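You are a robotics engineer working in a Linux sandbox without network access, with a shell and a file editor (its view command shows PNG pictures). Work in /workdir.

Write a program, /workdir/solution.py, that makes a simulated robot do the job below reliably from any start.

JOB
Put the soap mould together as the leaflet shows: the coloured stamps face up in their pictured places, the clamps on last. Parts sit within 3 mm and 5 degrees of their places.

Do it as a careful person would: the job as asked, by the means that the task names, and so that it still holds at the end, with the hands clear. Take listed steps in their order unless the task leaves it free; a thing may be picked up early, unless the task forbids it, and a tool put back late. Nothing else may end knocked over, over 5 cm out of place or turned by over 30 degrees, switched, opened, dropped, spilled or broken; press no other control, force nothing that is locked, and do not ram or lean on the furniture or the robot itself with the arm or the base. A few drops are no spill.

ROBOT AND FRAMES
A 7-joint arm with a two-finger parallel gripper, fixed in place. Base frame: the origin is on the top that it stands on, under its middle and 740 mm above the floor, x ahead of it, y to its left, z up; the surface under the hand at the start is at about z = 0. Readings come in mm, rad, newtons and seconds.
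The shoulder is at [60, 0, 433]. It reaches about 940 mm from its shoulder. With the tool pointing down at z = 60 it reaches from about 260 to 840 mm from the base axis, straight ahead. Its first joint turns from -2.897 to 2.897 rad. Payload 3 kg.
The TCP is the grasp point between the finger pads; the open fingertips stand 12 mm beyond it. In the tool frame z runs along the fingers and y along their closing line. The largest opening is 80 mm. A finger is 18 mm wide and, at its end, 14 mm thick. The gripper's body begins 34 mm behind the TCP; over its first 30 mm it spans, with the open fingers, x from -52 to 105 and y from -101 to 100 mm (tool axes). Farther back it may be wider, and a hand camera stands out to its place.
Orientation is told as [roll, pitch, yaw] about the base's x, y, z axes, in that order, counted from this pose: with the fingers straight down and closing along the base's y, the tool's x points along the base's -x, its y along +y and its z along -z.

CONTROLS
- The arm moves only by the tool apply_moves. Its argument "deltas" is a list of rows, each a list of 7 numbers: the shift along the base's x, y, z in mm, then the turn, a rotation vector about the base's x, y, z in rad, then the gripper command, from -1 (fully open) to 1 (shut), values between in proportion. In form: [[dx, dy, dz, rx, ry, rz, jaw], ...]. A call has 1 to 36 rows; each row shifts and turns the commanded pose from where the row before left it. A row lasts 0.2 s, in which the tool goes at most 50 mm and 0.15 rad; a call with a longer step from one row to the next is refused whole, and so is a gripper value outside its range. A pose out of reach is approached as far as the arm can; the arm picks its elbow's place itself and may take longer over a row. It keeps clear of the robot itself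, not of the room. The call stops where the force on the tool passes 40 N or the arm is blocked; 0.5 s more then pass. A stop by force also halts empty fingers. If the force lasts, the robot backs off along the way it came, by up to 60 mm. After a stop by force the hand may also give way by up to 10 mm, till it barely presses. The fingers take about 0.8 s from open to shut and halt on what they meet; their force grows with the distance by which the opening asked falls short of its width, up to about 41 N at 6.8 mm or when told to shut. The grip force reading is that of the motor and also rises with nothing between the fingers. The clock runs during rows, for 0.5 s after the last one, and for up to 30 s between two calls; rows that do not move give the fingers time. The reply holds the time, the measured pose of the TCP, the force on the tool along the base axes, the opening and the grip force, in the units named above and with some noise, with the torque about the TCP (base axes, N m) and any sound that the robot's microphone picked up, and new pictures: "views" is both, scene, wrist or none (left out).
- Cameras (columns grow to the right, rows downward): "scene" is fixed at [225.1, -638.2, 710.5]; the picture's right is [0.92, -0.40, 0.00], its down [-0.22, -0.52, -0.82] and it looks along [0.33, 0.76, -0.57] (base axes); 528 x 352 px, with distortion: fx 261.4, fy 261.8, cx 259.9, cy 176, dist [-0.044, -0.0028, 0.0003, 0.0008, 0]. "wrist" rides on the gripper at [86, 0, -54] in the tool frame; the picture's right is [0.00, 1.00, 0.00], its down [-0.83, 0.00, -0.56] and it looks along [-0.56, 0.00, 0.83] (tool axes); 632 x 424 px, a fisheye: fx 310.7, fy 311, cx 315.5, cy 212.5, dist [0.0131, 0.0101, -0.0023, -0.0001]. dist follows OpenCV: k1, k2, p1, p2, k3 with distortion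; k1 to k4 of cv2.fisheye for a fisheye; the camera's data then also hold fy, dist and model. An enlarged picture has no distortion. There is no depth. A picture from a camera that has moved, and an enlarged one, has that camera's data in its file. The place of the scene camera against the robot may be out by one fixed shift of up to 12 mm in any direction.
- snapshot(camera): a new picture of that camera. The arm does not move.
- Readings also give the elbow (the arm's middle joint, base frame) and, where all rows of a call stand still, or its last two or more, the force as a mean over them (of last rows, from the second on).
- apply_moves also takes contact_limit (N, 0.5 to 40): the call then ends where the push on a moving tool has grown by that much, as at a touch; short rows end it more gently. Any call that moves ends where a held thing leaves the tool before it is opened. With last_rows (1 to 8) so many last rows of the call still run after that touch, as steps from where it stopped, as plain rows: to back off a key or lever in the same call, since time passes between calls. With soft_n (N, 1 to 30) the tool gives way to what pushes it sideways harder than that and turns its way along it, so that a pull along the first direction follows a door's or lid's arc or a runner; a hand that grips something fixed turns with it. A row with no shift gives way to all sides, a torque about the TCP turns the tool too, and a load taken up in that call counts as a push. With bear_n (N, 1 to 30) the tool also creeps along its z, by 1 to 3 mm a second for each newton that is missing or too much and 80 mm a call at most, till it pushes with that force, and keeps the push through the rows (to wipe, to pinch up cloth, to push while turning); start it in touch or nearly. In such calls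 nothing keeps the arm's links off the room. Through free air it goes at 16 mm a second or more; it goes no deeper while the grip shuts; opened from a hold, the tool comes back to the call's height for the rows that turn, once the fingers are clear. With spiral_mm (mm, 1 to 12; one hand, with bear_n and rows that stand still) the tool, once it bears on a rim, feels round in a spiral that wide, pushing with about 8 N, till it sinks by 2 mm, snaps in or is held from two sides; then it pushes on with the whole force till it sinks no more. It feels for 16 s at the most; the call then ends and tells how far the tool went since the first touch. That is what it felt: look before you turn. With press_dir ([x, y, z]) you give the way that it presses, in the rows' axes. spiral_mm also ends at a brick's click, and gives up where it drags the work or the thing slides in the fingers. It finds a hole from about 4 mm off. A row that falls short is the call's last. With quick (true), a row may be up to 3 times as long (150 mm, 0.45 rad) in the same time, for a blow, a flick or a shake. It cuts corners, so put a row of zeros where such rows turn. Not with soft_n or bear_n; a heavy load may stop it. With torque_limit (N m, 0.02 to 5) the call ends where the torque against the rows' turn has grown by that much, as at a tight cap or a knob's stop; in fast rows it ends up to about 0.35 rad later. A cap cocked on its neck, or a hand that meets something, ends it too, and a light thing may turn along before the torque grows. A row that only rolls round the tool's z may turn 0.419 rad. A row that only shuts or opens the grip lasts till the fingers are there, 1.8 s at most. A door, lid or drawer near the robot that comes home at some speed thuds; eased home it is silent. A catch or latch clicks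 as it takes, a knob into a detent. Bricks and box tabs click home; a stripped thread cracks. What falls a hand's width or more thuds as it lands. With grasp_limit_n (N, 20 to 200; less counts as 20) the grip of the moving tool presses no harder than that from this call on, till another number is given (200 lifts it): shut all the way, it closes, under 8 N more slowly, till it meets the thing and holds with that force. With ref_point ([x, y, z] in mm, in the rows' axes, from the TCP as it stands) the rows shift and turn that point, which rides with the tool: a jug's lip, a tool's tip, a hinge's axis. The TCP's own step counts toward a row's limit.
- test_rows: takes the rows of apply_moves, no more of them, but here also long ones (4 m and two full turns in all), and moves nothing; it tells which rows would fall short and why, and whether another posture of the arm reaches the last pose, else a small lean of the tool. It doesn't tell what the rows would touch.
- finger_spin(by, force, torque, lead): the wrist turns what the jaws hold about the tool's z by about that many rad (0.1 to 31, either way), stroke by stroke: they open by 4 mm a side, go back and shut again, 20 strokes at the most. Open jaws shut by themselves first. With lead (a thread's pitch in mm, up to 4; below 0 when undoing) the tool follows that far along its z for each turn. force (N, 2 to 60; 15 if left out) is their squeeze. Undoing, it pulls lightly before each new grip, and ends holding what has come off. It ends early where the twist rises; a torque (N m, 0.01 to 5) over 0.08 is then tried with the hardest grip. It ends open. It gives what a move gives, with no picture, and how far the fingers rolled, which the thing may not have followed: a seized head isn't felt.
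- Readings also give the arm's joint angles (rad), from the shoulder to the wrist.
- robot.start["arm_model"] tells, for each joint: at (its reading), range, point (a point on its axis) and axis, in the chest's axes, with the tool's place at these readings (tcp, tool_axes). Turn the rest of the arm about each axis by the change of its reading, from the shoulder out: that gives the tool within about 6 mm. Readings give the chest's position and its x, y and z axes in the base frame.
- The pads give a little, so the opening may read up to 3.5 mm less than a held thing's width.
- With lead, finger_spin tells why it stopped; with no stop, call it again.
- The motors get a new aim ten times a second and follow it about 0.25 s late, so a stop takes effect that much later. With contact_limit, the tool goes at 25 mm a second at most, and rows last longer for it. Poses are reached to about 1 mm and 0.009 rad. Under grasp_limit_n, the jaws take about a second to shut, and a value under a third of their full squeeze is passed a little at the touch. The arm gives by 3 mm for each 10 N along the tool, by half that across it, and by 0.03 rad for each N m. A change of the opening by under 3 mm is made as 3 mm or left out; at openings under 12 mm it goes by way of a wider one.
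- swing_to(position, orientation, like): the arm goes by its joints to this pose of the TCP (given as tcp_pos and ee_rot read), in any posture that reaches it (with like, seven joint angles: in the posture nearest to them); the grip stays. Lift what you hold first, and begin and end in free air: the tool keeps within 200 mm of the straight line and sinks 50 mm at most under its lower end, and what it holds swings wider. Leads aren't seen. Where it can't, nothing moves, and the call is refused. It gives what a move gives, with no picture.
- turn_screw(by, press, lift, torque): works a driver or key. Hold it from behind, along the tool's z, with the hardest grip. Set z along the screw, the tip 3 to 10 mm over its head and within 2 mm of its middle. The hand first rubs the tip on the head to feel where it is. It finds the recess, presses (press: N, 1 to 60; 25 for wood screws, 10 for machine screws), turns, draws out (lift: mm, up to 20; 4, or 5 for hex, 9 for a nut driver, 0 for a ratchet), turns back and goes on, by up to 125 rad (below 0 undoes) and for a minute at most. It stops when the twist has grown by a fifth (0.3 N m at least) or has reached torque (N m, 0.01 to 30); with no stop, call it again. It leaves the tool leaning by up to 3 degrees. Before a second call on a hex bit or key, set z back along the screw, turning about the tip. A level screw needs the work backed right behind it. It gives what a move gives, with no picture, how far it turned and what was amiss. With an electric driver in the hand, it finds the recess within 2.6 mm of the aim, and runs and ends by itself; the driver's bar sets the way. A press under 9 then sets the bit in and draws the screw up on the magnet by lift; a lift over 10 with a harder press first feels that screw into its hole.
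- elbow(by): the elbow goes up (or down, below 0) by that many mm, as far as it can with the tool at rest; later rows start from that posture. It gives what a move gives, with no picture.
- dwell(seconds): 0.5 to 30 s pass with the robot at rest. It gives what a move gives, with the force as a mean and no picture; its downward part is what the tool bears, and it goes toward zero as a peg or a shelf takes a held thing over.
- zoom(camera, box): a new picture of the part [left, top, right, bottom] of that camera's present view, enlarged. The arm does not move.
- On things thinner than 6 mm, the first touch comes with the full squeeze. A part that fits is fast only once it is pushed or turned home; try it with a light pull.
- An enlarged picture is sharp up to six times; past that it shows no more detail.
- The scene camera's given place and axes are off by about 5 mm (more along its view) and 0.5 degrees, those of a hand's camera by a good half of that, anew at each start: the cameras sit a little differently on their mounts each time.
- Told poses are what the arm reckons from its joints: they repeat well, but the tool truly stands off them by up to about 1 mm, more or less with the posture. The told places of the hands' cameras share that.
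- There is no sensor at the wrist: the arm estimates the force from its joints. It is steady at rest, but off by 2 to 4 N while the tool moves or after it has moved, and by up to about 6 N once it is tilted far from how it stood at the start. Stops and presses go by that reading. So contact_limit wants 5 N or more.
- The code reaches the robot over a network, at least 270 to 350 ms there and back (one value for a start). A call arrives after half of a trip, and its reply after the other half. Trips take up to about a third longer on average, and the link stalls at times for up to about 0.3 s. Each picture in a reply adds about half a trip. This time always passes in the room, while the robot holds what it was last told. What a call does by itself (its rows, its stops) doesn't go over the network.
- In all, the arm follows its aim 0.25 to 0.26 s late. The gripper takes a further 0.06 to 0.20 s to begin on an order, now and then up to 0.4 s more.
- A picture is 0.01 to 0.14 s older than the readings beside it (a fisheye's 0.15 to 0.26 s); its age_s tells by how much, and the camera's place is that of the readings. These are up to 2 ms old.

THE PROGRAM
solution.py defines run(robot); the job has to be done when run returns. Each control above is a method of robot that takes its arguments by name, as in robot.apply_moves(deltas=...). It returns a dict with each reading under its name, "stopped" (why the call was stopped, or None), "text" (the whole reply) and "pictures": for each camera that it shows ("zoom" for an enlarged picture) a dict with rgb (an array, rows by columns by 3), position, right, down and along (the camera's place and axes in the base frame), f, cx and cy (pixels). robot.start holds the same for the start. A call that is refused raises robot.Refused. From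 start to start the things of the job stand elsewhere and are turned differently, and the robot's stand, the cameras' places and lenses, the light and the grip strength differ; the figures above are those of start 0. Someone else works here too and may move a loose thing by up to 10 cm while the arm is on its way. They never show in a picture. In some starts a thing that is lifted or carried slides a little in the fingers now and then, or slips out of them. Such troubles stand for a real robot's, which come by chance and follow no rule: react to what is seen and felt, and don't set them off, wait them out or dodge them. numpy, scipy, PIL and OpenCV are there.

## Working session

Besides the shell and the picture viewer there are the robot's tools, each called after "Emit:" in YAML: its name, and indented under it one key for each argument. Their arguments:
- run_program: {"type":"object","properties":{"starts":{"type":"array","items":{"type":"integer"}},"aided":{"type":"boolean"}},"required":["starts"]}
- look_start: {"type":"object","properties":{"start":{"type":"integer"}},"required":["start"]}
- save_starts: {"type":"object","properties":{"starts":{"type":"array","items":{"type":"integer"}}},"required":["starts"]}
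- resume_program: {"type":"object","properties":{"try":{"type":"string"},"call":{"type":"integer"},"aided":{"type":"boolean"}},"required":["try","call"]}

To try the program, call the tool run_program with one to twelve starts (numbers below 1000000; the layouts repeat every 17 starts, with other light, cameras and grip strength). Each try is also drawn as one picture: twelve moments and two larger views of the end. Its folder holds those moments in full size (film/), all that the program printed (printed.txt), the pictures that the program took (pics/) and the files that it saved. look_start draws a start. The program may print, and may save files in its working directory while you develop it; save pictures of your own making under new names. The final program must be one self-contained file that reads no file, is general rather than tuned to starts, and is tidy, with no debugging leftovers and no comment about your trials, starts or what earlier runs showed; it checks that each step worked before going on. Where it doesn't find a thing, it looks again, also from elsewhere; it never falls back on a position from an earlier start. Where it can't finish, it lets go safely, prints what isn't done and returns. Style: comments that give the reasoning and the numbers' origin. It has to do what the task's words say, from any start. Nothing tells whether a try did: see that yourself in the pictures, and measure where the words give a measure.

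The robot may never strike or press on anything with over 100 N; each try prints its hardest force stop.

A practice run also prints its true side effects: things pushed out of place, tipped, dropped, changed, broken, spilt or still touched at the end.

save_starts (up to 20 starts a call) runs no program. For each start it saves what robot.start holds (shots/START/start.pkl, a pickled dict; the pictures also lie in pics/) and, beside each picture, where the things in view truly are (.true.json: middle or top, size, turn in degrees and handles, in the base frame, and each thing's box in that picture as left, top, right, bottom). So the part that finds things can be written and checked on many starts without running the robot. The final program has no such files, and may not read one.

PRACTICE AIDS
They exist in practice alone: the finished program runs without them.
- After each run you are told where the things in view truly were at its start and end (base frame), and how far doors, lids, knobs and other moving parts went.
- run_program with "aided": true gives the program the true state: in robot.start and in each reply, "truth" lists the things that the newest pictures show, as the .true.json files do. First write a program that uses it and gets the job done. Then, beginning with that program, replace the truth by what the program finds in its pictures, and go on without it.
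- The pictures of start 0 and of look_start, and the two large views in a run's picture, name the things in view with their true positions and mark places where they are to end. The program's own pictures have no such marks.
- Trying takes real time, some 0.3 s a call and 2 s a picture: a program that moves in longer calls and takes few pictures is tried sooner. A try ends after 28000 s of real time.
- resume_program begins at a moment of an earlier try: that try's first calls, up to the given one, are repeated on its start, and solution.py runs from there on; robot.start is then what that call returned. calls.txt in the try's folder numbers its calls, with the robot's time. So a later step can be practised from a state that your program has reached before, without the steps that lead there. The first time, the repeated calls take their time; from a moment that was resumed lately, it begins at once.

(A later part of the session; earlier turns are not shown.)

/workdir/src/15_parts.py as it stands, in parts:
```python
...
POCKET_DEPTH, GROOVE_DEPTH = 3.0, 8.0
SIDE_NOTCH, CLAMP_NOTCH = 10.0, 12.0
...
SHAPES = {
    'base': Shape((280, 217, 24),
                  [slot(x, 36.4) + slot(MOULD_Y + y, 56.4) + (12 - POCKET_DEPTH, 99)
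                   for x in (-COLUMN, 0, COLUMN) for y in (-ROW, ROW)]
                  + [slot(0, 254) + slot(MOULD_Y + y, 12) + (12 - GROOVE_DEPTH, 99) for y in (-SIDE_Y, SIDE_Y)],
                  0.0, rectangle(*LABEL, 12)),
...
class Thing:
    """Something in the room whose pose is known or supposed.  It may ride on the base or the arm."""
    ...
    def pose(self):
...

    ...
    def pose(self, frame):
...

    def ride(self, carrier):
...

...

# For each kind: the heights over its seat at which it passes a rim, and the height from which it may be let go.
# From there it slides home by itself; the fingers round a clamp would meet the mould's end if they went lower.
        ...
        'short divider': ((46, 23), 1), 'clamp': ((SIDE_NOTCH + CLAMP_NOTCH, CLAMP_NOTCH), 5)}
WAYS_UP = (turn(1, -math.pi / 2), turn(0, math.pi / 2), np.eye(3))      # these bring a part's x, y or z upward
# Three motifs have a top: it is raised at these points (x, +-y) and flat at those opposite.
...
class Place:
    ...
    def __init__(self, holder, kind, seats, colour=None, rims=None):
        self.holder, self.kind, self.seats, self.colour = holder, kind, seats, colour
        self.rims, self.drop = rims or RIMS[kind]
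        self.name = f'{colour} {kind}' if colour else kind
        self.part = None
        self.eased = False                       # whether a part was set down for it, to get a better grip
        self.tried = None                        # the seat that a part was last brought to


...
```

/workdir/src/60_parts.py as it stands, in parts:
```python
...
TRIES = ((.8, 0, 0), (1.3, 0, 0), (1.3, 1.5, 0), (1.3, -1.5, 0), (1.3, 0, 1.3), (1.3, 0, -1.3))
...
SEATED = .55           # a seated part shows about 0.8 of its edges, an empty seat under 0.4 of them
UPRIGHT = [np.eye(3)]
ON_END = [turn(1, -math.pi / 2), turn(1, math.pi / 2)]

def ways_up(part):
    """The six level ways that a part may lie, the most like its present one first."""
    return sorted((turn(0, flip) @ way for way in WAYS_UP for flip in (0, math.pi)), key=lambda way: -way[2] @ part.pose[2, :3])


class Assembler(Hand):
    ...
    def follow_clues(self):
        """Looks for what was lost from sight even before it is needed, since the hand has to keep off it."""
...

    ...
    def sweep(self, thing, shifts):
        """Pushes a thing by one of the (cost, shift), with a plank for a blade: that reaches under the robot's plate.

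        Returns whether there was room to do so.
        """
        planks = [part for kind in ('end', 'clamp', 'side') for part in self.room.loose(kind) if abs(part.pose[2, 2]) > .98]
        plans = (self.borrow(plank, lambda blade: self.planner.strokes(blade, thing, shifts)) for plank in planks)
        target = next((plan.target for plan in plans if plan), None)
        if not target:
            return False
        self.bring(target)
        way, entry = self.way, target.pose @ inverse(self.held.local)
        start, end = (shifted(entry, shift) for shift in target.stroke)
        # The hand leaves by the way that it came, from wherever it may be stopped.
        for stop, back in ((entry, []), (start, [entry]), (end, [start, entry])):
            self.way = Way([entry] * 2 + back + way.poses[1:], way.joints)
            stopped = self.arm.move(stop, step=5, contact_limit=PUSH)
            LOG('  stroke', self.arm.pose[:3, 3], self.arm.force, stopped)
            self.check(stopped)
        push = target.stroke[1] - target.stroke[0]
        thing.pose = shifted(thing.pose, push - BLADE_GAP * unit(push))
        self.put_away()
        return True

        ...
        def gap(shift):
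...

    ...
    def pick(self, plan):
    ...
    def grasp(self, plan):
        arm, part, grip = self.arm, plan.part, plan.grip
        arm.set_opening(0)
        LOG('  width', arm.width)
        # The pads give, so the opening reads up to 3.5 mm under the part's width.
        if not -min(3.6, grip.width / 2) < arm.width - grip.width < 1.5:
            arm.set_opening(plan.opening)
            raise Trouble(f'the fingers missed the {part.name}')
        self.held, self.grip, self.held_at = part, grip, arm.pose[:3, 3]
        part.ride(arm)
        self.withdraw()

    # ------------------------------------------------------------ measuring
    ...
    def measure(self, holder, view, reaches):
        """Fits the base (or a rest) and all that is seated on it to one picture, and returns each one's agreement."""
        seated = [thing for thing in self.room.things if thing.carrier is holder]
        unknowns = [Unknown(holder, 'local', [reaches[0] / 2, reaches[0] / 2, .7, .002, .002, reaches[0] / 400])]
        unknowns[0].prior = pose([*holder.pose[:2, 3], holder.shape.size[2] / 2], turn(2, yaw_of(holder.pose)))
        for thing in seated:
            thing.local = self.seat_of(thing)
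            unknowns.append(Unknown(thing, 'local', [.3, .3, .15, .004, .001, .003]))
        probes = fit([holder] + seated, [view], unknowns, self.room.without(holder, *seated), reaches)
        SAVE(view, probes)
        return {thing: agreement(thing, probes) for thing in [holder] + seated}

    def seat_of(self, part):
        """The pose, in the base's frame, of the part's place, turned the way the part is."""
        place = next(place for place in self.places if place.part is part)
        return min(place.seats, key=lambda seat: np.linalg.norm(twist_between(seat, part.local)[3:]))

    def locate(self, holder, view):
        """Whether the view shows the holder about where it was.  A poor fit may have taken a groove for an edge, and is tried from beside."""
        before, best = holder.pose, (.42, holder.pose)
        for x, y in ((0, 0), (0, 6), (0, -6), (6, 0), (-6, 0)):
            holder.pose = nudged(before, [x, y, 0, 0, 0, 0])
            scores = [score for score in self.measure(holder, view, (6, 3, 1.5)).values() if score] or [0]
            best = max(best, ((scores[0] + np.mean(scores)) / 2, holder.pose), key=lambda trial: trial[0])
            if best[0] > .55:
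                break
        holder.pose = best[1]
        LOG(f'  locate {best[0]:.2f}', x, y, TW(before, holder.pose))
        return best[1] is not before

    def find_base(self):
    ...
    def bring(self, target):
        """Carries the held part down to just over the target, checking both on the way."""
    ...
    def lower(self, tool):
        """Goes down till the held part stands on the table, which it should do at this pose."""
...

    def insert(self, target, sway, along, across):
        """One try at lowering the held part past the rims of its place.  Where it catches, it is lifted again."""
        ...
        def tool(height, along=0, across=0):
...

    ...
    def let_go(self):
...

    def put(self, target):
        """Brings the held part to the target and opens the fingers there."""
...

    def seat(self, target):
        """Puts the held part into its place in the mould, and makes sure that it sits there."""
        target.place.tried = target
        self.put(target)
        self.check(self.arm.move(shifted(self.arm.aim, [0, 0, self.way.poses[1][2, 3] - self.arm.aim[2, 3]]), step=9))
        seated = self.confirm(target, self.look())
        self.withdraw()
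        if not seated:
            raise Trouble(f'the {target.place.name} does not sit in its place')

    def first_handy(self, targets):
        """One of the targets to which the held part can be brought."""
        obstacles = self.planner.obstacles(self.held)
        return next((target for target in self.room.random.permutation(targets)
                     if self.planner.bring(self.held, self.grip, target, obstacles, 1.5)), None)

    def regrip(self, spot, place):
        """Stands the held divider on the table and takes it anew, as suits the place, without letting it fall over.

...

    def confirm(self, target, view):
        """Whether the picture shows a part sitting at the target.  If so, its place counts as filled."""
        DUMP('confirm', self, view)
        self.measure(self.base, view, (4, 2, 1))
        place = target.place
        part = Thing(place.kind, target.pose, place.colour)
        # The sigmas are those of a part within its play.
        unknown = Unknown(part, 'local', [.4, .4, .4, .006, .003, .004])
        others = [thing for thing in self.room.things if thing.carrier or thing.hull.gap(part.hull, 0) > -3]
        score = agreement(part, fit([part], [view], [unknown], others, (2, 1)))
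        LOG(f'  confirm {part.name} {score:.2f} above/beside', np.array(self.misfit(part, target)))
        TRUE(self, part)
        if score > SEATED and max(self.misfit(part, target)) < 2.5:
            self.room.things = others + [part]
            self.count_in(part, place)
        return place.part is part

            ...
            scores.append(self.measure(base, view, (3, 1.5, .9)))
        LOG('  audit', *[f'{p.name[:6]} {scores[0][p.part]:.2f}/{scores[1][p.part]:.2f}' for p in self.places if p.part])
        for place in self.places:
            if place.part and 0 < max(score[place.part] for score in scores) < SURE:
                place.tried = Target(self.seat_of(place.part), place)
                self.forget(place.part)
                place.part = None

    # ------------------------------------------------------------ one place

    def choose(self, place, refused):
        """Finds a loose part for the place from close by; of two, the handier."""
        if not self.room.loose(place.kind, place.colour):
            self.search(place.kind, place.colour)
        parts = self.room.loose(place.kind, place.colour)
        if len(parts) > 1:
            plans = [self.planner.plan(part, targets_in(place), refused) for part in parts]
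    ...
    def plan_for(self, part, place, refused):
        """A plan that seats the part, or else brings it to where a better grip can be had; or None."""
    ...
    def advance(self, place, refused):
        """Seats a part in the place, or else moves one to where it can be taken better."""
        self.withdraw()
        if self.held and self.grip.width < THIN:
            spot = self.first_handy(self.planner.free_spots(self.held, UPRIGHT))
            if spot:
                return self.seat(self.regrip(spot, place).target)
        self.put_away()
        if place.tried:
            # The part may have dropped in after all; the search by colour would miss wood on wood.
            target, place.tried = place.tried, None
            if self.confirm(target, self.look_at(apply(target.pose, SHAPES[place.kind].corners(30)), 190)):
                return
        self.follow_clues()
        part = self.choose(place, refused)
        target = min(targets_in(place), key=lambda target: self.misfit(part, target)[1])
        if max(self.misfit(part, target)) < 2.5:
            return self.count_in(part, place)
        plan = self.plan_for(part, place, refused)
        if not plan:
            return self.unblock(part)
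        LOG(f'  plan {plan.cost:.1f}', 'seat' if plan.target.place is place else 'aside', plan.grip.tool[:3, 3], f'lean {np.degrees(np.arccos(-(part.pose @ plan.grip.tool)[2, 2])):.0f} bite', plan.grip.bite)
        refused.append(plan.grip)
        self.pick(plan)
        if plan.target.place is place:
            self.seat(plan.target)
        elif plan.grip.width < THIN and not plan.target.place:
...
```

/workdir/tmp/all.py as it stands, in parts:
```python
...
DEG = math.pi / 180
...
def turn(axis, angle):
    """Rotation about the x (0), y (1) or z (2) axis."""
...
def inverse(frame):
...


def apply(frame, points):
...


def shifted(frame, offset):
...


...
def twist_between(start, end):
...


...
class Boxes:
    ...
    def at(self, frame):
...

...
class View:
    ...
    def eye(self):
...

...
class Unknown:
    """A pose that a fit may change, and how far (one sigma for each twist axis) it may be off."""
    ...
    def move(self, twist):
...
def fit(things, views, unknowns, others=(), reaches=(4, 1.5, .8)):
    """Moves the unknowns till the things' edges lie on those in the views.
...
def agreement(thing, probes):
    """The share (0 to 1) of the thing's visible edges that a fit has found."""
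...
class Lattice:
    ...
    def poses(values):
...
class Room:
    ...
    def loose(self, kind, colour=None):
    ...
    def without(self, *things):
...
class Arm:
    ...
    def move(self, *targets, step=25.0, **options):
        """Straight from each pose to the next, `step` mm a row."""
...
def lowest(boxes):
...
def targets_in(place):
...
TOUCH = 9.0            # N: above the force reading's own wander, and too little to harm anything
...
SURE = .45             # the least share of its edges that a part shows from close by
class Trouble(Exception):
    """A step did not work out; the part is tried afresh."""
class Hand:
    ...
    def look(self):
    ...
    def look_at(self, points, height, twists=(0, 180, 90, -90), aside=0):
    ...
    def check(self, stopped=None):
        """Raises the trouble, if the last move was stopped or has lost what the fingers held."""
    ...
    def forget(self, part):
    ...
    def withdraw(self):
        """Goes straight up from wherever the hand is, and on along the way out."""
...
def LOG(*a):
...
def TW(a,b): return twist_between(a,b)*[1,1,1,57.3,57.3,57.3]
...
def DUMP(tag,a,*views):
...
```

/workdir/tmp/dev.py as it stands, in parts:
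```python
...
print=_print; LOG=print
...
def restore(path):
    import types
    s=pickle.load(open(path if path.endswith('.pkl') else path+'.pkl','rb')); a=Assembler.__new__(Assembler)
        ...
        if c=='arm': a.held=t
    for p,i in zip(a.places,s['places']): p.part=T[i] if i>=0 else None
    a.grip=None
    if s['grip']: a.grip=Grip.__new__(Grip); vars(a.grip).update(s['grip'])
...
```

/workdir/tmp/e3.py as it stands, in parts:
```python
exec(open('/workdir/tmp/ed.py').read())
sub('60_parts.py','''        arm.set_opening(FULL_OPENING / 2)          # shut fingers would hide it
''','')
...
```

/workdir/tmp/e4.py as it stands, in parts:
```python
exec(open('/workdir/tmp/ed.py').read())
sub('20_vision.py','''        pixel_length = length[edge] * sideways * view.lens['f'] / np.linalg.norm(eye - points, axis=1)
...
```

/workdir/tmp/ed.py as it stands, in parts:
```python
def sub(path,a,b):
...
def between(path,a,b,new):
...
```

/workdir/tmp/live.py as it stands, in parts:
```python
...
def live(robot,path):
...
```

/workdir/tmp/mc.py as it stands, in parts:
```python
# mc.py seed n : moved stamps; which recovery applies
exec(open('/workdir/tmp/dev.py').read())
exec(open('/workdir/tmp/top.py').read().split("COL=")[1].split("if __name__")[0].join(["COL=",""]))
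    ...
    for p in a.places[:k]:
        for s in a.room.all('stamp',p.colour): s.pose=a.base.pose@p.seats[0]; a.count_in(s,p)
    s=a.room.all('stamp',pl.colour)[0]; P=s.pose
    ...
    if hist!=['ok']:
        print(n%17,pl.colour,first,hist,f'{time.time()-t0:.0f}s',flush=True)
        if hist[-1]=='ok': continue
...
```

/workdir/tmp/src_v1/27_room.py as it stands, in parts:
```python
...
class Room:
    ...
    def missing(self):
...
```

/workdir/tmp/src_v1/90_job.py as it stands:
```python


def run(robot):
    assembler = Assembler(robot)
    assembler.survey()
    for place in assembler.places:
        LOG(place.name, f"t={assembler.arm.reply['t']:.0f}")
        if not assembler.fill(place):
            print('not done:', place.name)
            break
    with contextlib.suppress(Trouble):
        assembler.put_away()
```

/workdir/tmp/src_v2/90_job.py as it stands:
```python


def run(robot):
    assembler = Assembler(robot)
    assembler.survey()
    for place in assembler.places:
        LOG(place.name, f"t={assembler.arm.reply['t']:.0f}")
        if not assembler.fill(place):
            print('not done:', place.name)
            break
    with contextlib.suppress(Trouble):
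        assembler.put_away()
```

```bash
cd /workdir && cat > tmp/e.py <<'EOF'
exec(open('/workdir/tmp/ed.py').read())
between('15_parts.py','# For each kind: the heights','WAYS_UP =','''# For each kind: the heights over its seat at which it passes a rim, and the height at which it is let go to slide home.
# Lower down, a held end or divider that is 1 mm off would lever a side over the rim of its groove,
# and the fingers round a clamp would meet the mould's end.
RIMS = {'stamp': ((POCKET_DEPTH,), -.5), 'side': ((GROOVE_DEPTH,), .5), 'end': ((46,), 15.5), 'long divider': ((46,), 15.5),
        'short divider': ((46, 23), 15.5), 'clamp': ((SIDE_NOTCH + CLAMP_NOTCH, CLAMP_NOTCH), 5)}
''')
sub('15_parts.py',"        self.tried = None                        # the seat that a part was last brought to\n",
"        self.tried = None                        # the target at which a part was last let go, unless it is known to be gone\n        self.nudges = 0                          # how often a part was righted here\n")
sub('60_parts.py',"""        part.ride(arm)
        self.withdraw()
""","""        part.ride(arm)
""")
between('60_parts.py','    def seat(self','    def first_handy','''    def seat(self, target):
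        """Puts the held part into its place in the mould, and makes sure that it sits there."""
        part, place = self.held, target.place
        place.tried = target
        self.put(target)
        self.check(self.arm.move(shifted(self.arm.aim, [0, 0, self.way.poses[1][2, 3] - self.arm.aim[2, 3]]), step=9))
        view = self.look()
        DUMP('confirm', self, view)
        self.measure(self.base, view, (4, 2, 1))
        score, seen = self.sighting(target, [view])
        if score > SEATED and astray(seen, target) < TRUE_SEAT:
            self.room.things = self.room.without(part)
            self.count_in(seen, target)
        self.withdraw()
        if not place.part:
            raise Trouble(f'the {place.name} does not sit in its place')

''')
between('60_parts.py','    def confirm(self','    # ------------------------------------------------------------ one place','''    # ------------------------------------------------------------ checking

    def sighting(self, target, views):
        """How well the views show a part at the target, and that part.  A plank may also lean or hang there."""
        place = target.place
        hull = SHAPES[place.kind].hull.at(target.pose)
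        foot = pose([*target.pose[:2, 3], lowest(hull)], target.pose[:3, :3])
        others = [thing for thing in self.room.without(place.part) if thing.carrier or thing.hull.gap(hull, 0) > -3]

        def trial(lean, lift, sigma):
            frame = shifted(foot @ pose(rotation=turn(0, lean * DEG)) @ inverse(foot) @ target.pose, [0, 0, lift])
            part = Thing(place.kind, frame, place.colour, free=True)
            return agreement(part, fit([part], views, [Unknown(part, 'local', sigma)], others, (2, 1))), part

        best = trial(0, 0, [.4, .4, .4, .006, .003, .004])         # the sigmas of a part within its play
        if place.kind != 'stamp' and best[0] < .8:
            for lean, lift in ((4, 0), (-4, 0), (8, 0), (-8, 0), (0, 4), (0, 8), (0, 12), (0, 16)):
                score, part = trial(lean, lift, [.5, 1, 1.5, .03, .015, .004])
                if score - .08 > best[0]:
                    best = score - .08, part
        LOG(f'  sight {place.name} {best[0]:.2f} {astray(best[1], target):.1f}', TW(target.pose, best[1].pose) if astray(best[1], target) > 2 else '')
        return best

    def count_in(self, part, target):
        part.ride(self.base)
        self.room.things = self.room.without(part) + [part]
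        target.place.part, target.place.tried = part, target

    def audit(self):
        """Looks into the mould from two sides.  What leans or hangs is righted, and what is not there counts as missing."""
        base, room, views, askew = self.base, self.room, [], []
        for twists in ((0, 180), (90, -90)):
            views.append(self.look_at(apply(base.pose, .75 * base.shape.corners() + [0, 0, 20]), 240, twists))
            if not self.locate(base, views[-1]):
                self.find_base()
                raise Trouble('the base is not where it was')
        DUMP('audit', self, *views)
        mould = [base] + [place.part for place in self.places if place.part]
        fit(mould, views, [Unknown(view, 'error', [.7, .7, .7, .002, .002, .002]) for view in views], room.without(*mould), (2, 1))
        for place in [place for place in self.places if place.tried]:
            target = place.tried
            score, part = self.sighting(target, views)
            if place.part and score == 0:                          # it is hidden behind the walls
                continue
            if score < SURE:
                if place.part:
                    self.forget(place.part)
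                place.part = place.tried = None
                continue
            room.things = [thing for thing in room.without(place.part) if thing.carrier or thing.hull.gap(part.hull, 0) > -3] + [part]
            place.part = None
            if astray(part, target) < TRUE_SEAT:
                self.count_in(part, target)
            else:
                askew.append((part, target))
        for part, target in askew:
            self.right(part, target)

    def right(self, part, target):
        """Takes hold of a part that is askew in its place, and eases it home without lifting it.  If that is no use, it is left loose."""
        place = target.place
        place.nudges += 1
        plan = place.nudges <= 3 and self.planner.plan(part, [target])
        if not plan:
            place.tried = None
            return
        LOG('  right', part.name, plan.grip.tool[:3, 3], plan.grip.bite)
        self.pick(plan)
        self.arm.move(target.pose @ inverse(part.local), step=2, contact_limit=TOUCH + 3)
        self.check()
        self.let_go()
        self.withdraw()

''')
between('60_parts.py','''        if place.tried:
            # The part may''','''        plan = self.plan_for(part, place, refused)''','''        if place.tried:
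            # A part may be in the place after all; the search by colour would miss wood on wood.
            return self.audit()
        self.follow_clues()
        part = self.choose(place, refused)
        target = min(targets_in(place), key=lambda target: astray(part, target))
        if astray(part, target) < TRUE_SEAT:
            return self.count_in(part, target)
''')
sub('60_parts.py','''

def ways_up(part):''','''

def astray(part, target):
    """How far the part's furthest corner is from where it belongs."""
    corners = part.shape.corners()
    return np.linalg.norm(apply(part.pose, corners) - apply(target.pose, corners), axis=1).max()


def ways_up(part):''')
sub('60_parts.py',"UPRIGHT = [np.eye(3)]","TRUE_SEAT = 2.8        # mm that a seated part's corners may seem to be off; the job allows 3\nUPRIGHT = [np.eye(3)]")
sub('60_parts.py','''        place = next(place for place in self.places if place.part is part)
        return min(place.seats, key=lambda seat: np.linalg.norm(twist_between(seat, part.local)[3:]))
''','''XXX''')
between('60_parts.py','    def seat_of(self','    def locate(self','')
sub('60_parts.py','''        seated = [thing for thing in self.room.things if thing.carrier is holder]
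''','''        filled = [place for place in self.places if place.part and place.holder is holder]
        seated = [place.part for place in filled]
''')
sub('60_parts.py','''        for thing in seated:
            thing.local = self.seat_of(thing)
            unknowns.append(Unknown(thing, 'local', [.3, .3, .15, .004, .001, .003]))
''','''        for place in filled:
            place.part.local = place.tried.seat
            unknowns.append(Unknown(place.part, 'local', [.3, .3, .15, .004, .001, .003]))
''')
sub('60_parts.py',"        place.tried = target\n        self.put(target)\n","        self.put(target)\n")
sub('60_parts.py',"""        self.bring(target)
        if not target.place:
            self.lower(target.pose @ inverse(part.local))
        elif not any(self.insert(target, *manner) for manner in TRIES):
            raise Trouble(f'the {part.name} does not go in')
""","""        self.bring(target)
        if target.place:
            target.place.tried = target
            if not any(self.insert(target, *manner) for manner in TRIES):
                target.place.tried = None
                raise Trouble(f'the {part.name} does not go in')
        else:
            self.lower(target.pose @ inverse(part.local))
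""")
sub('15_parts.py',"# the target at which a part was last let go, unless it is known to be gone","# the target at which a part is, or may be")
EOF
python tmp/e.py; cat >> tmp/live.py <<'EOF'
EOF
python - <<'EOF'
import re
p='/workdir/tmp/live.py'; s=open(p).read()
s=s.replace("p.part=T[i] if i>=0 else None\n","p.part=T[i] if i>=0 else None; p.tried=p.part and min(targets_in(p),key=lambda t:astray(p.part,t))\n"); open(p,'w').write(s)
p='/workdir/tmp/dev.py'; s=open(p).read()
s=s.replace("p.part=T[i] if i>=0 else None\n","p.part=T[i] if i>=0 else None; p.tried=p.part and min(targets_in(p),key=lambda t:astray(p.part,t))\n"); open(p,'w').write(s)
EOF
sed -i 's/a.count_in(s,p)/a.count_in(s,targets_in(p)[0])/' tmp/mc.py
cat > tmp/t.py <<'EOF'
exec(open('/workdir/tmp/dev.py').read())
for run,ds in (('036_start131',(123,124)),('036_start130',(116,117)),('034_start123',(109,110)),('034_start123',(125,126))):
    a,v1=restore(f'runs/{run}/d{ds[0]}'); _,v2=restore(f'runs/{run}/d{ds[1]}'); v2[0].camera=a.camera; it=iter(v1+v2)
    a.look_at=lambda *x:next(it); a.right=lambda p,t:print('RIGHT',p.name,a.planner.plan(p,[t]).grip.tool[:3,3])
    out=[]; LOG=lambda *x:out.append(' '.join(map(str,x)).replace('  sight','').replace(' stamp','')); t0=time.time(); a.audit(); print(run,f'{time.time()-t0:.0f}s',';'.join(out))
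EOF
python tmp/t.py; W=190 tmp/lg.sh 036_start122 '^end' 200 | grep -v 'true-est' | grep -B12 -A6 -m1 'STOP'
```

```text
RIGHT side [-8.96  0.   20.38]
036_start131 1s   locate 0.56 0 0 [ 0.18 -1.1  -0.37 -0.09 -0.07  0.34];  locate 0.58 0 0 [-0.1  -0.11 -0.24 -0.07  0.07 -0.09]; pink 0.51 0.4 ; orange 0.63 0.3 ; yellow 0.48 0.3 ; green 0.61 0.6 ; purple 0.85 0.5 ; blue 0.72 0.4 ; side 0.68 1.4 ; side 0.54 8.0 [-0.27 -3.89  1.3   7.84 -0.66  0.2 ]; end 0.66 0.5 ; end 0.78 0.7 ; long divider 0.95 0.7 ; short divider 0.93 0.4 ; short divider 0.80 0.7 
RIGHT side [-127.89    0.      3.  ]
036_start130 3s   locate 0.45 -6 0 [ 0.7   1.16  0.09 -0.29 -0.11 -0.03];  locate 0.48 -6 0 [-0.13  0.04  0.07  0.02  0.04 -0.11]; pink 0.37 0.7 ; orange 0.49 0.3 ; yellow 0.30 0.3 ; green 0.46 0.5 ; purple 0.49 0.7 ; blue 0.39 0.3 ; side 0.55 7.9 [ 0.39 -3.71  0.13  7.52 -0.76  0.19]; side 0.59 0.7 ; end 0.66 0.8 ; end 0.67 0.8 ; long divider 0.94 1.1 ; short divider 0.83 0.6 ; short divider 0.87 0.7 
034_start123 1s   locate 0.62 0 0 [ 0.6  -1.06 -0.95 -0.03 -0.09 -0.04];  locate 0.62 0 0 [ 0.15  0.04 -0.14  0.03  0.01 -0.02]; pink 0.53 0.3 ; orange 0.66 0.4 ; yellow 0.46 0.3 ; green 0.54 0.4 ; purple 0.78 0.5 ; blue 0.53 0.5 ; side 0.70 1.3 ; side 0.67 1.3 ; end 0.75 0.7 ; end 0.78 2.6 [ 0.16 -0.98 -2.38  0.18  0.01  0.01]; long divider 0.95 0.7 ; short divider 0.93 0.1 ; short divider 0.94 0.5 
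034_start123 1s   locate 0.62 0 0 [ 0.85 -0.8  -1.22 -0.   -0.12 -0.05];  locate 0.62 0 0 [-0.13 -0.17  0.26  0.05  0.06 -0.13]; pink 0.56 0.2 ; orange 0.72 0.5 ; yellow 0.50 0.2 ; green 0.52 0.3 ; purple 0.85 0.5 ; blue 0.57 0.5 ; side 0.73 1.5 ; side 0.68 1.3 ; end 0.76 0.7 ; end 0.81 0.6 ; long divider 0.94 0.7 ; short divider 0.93 0.1 ; short divider 0.94 0.2 ; clamp 0.69 1.4 ; clamp 0.78 1.0 
[d77] held 0.79 [-0.2 0.3 0.1 -0.2 -0.3 0.]
 try (0.8, 0, 0) base 0.87 above 1.2/5.0 beside 0.7 [0.4 -0.3 1.1 -0.1 -0.1 -0.2] None [-0.7 -1.3 0.6]
[d78] confirm end 0.78 above/beside [0.2 0.4]
end t=820
[d79] inspect 0.75 [548.6 -124.9 6.1] up [0 1 0.] [0.7 -0.7 0.6 0.1 0 -0.1]
 plan 6.7 aside [-3 10.9 0.] lean 30 bite 10
[d80] near 0.82 [0 0.2 -0.1 0.2 -0.1 0.2]
 width 45.2
 refused 7 [-0.2 0.6 0 1.9 -0.1 1.2 -3.3] [0 0.5 -0.2 2.1 -1 1.2 -0.6] [550.9 -125.8 174.6] [526.8 -205.7 207.]
[d81] held 0.75 [-0.4 0 -0.4 0.2 0.2 0.1]
[d82] inspect 0.46 [522.5 -215.7 79.] up [-1 0 0.] [0 -0.3 0.1 -0.5 -0.1 0.1]
 plan 5.3 aside [-3.9 0 18.] lean 50 bite 20
 STOP stopped in row 8: the arm was blocked (hand on something outside); the commanded pose is n [534.9 -222.3 132.2]
!! end: stopped in row 8: the arm was blocked (hand on something outside); the commanded pose is now the measured one
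[d83] inspect 0.44 [522.8 -215.5 78.7] up [-1 0 0.] [0.3 0.3 0.3 0.1 0 -0.1]
 plan 6.2 aside [-23.9 0 18.] lean 50 bite 20
 STOP stopped in row 8: the arm was blocked (hand on something outside); the commanded pose is n [534.1 -221.1 154.8]
!! end: stopped in row 8: the arm was blocked (hand on something outside); the commanded pose is now the measured one
[d84] inspect 0.48 [522.3 -215.6 79.7] up [-1 0 0.] [-1 -0.3 -0.4 0.2 0 -0.1]
```

```bash
cd /workdir && wc -l src/*.py && ls runs | tail -5
```

```text
    19 src/00_head.py
   224 src/10_geometry.py
   177 src/15_parts.py
   334 src/20_vision.py
   158 src/25_search.py
   227 src/27_room.py
   142 src/30_arm.py
   301 src/40_plan.py
   144 src/50_work.py
   629 src/60_parts.py
    10 src/90_job.py
    38 src/95_debug.py
  2403 total
036_start127
036_start128
036_start129
036_start130
036_start131
```

```bash
cd /workdir && cat src/90_job.py && cat tmp/t.py
```

```text
def run(robot):
    assembler = Assembler(robot)
    try:
        assembler.assemble()
    finally:
        assembler.release()
    missing = [place.name for place in assembler.places if not place.part]
    print('Not done: ' + ', '.join(missing) if missing else 'The mould is together.')
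exec(open('/workdir/tmp/dev.py').read())
for run,ds in (('036_start131',(123,124)),('036_start130',(116,117)),('034_start123',(109,110)),('034_start123',(125,126))):
    a,v1=restore(f'runs/{run}/d{ds[0]}'); _,v2=restore(f'runs/{run}/d{ds[1]}'); v2[0].camera=a.camera; it=iter(v1+v2)
    a.look_at=lambda *x:next(it); a.right=lambda p,t:print('RIGHT',p.name,a.planner.plan(p,[t]).grip.tool[:3,3])
    out=[]; LOG=lambda *x:out.append(' '.join(map(str,x)).replace('  sight','').replace(' stamp','')); t0=time.time(); a.audit(); print(run,f'{time.time()-t0:.0f}s',';'.join(out))
```

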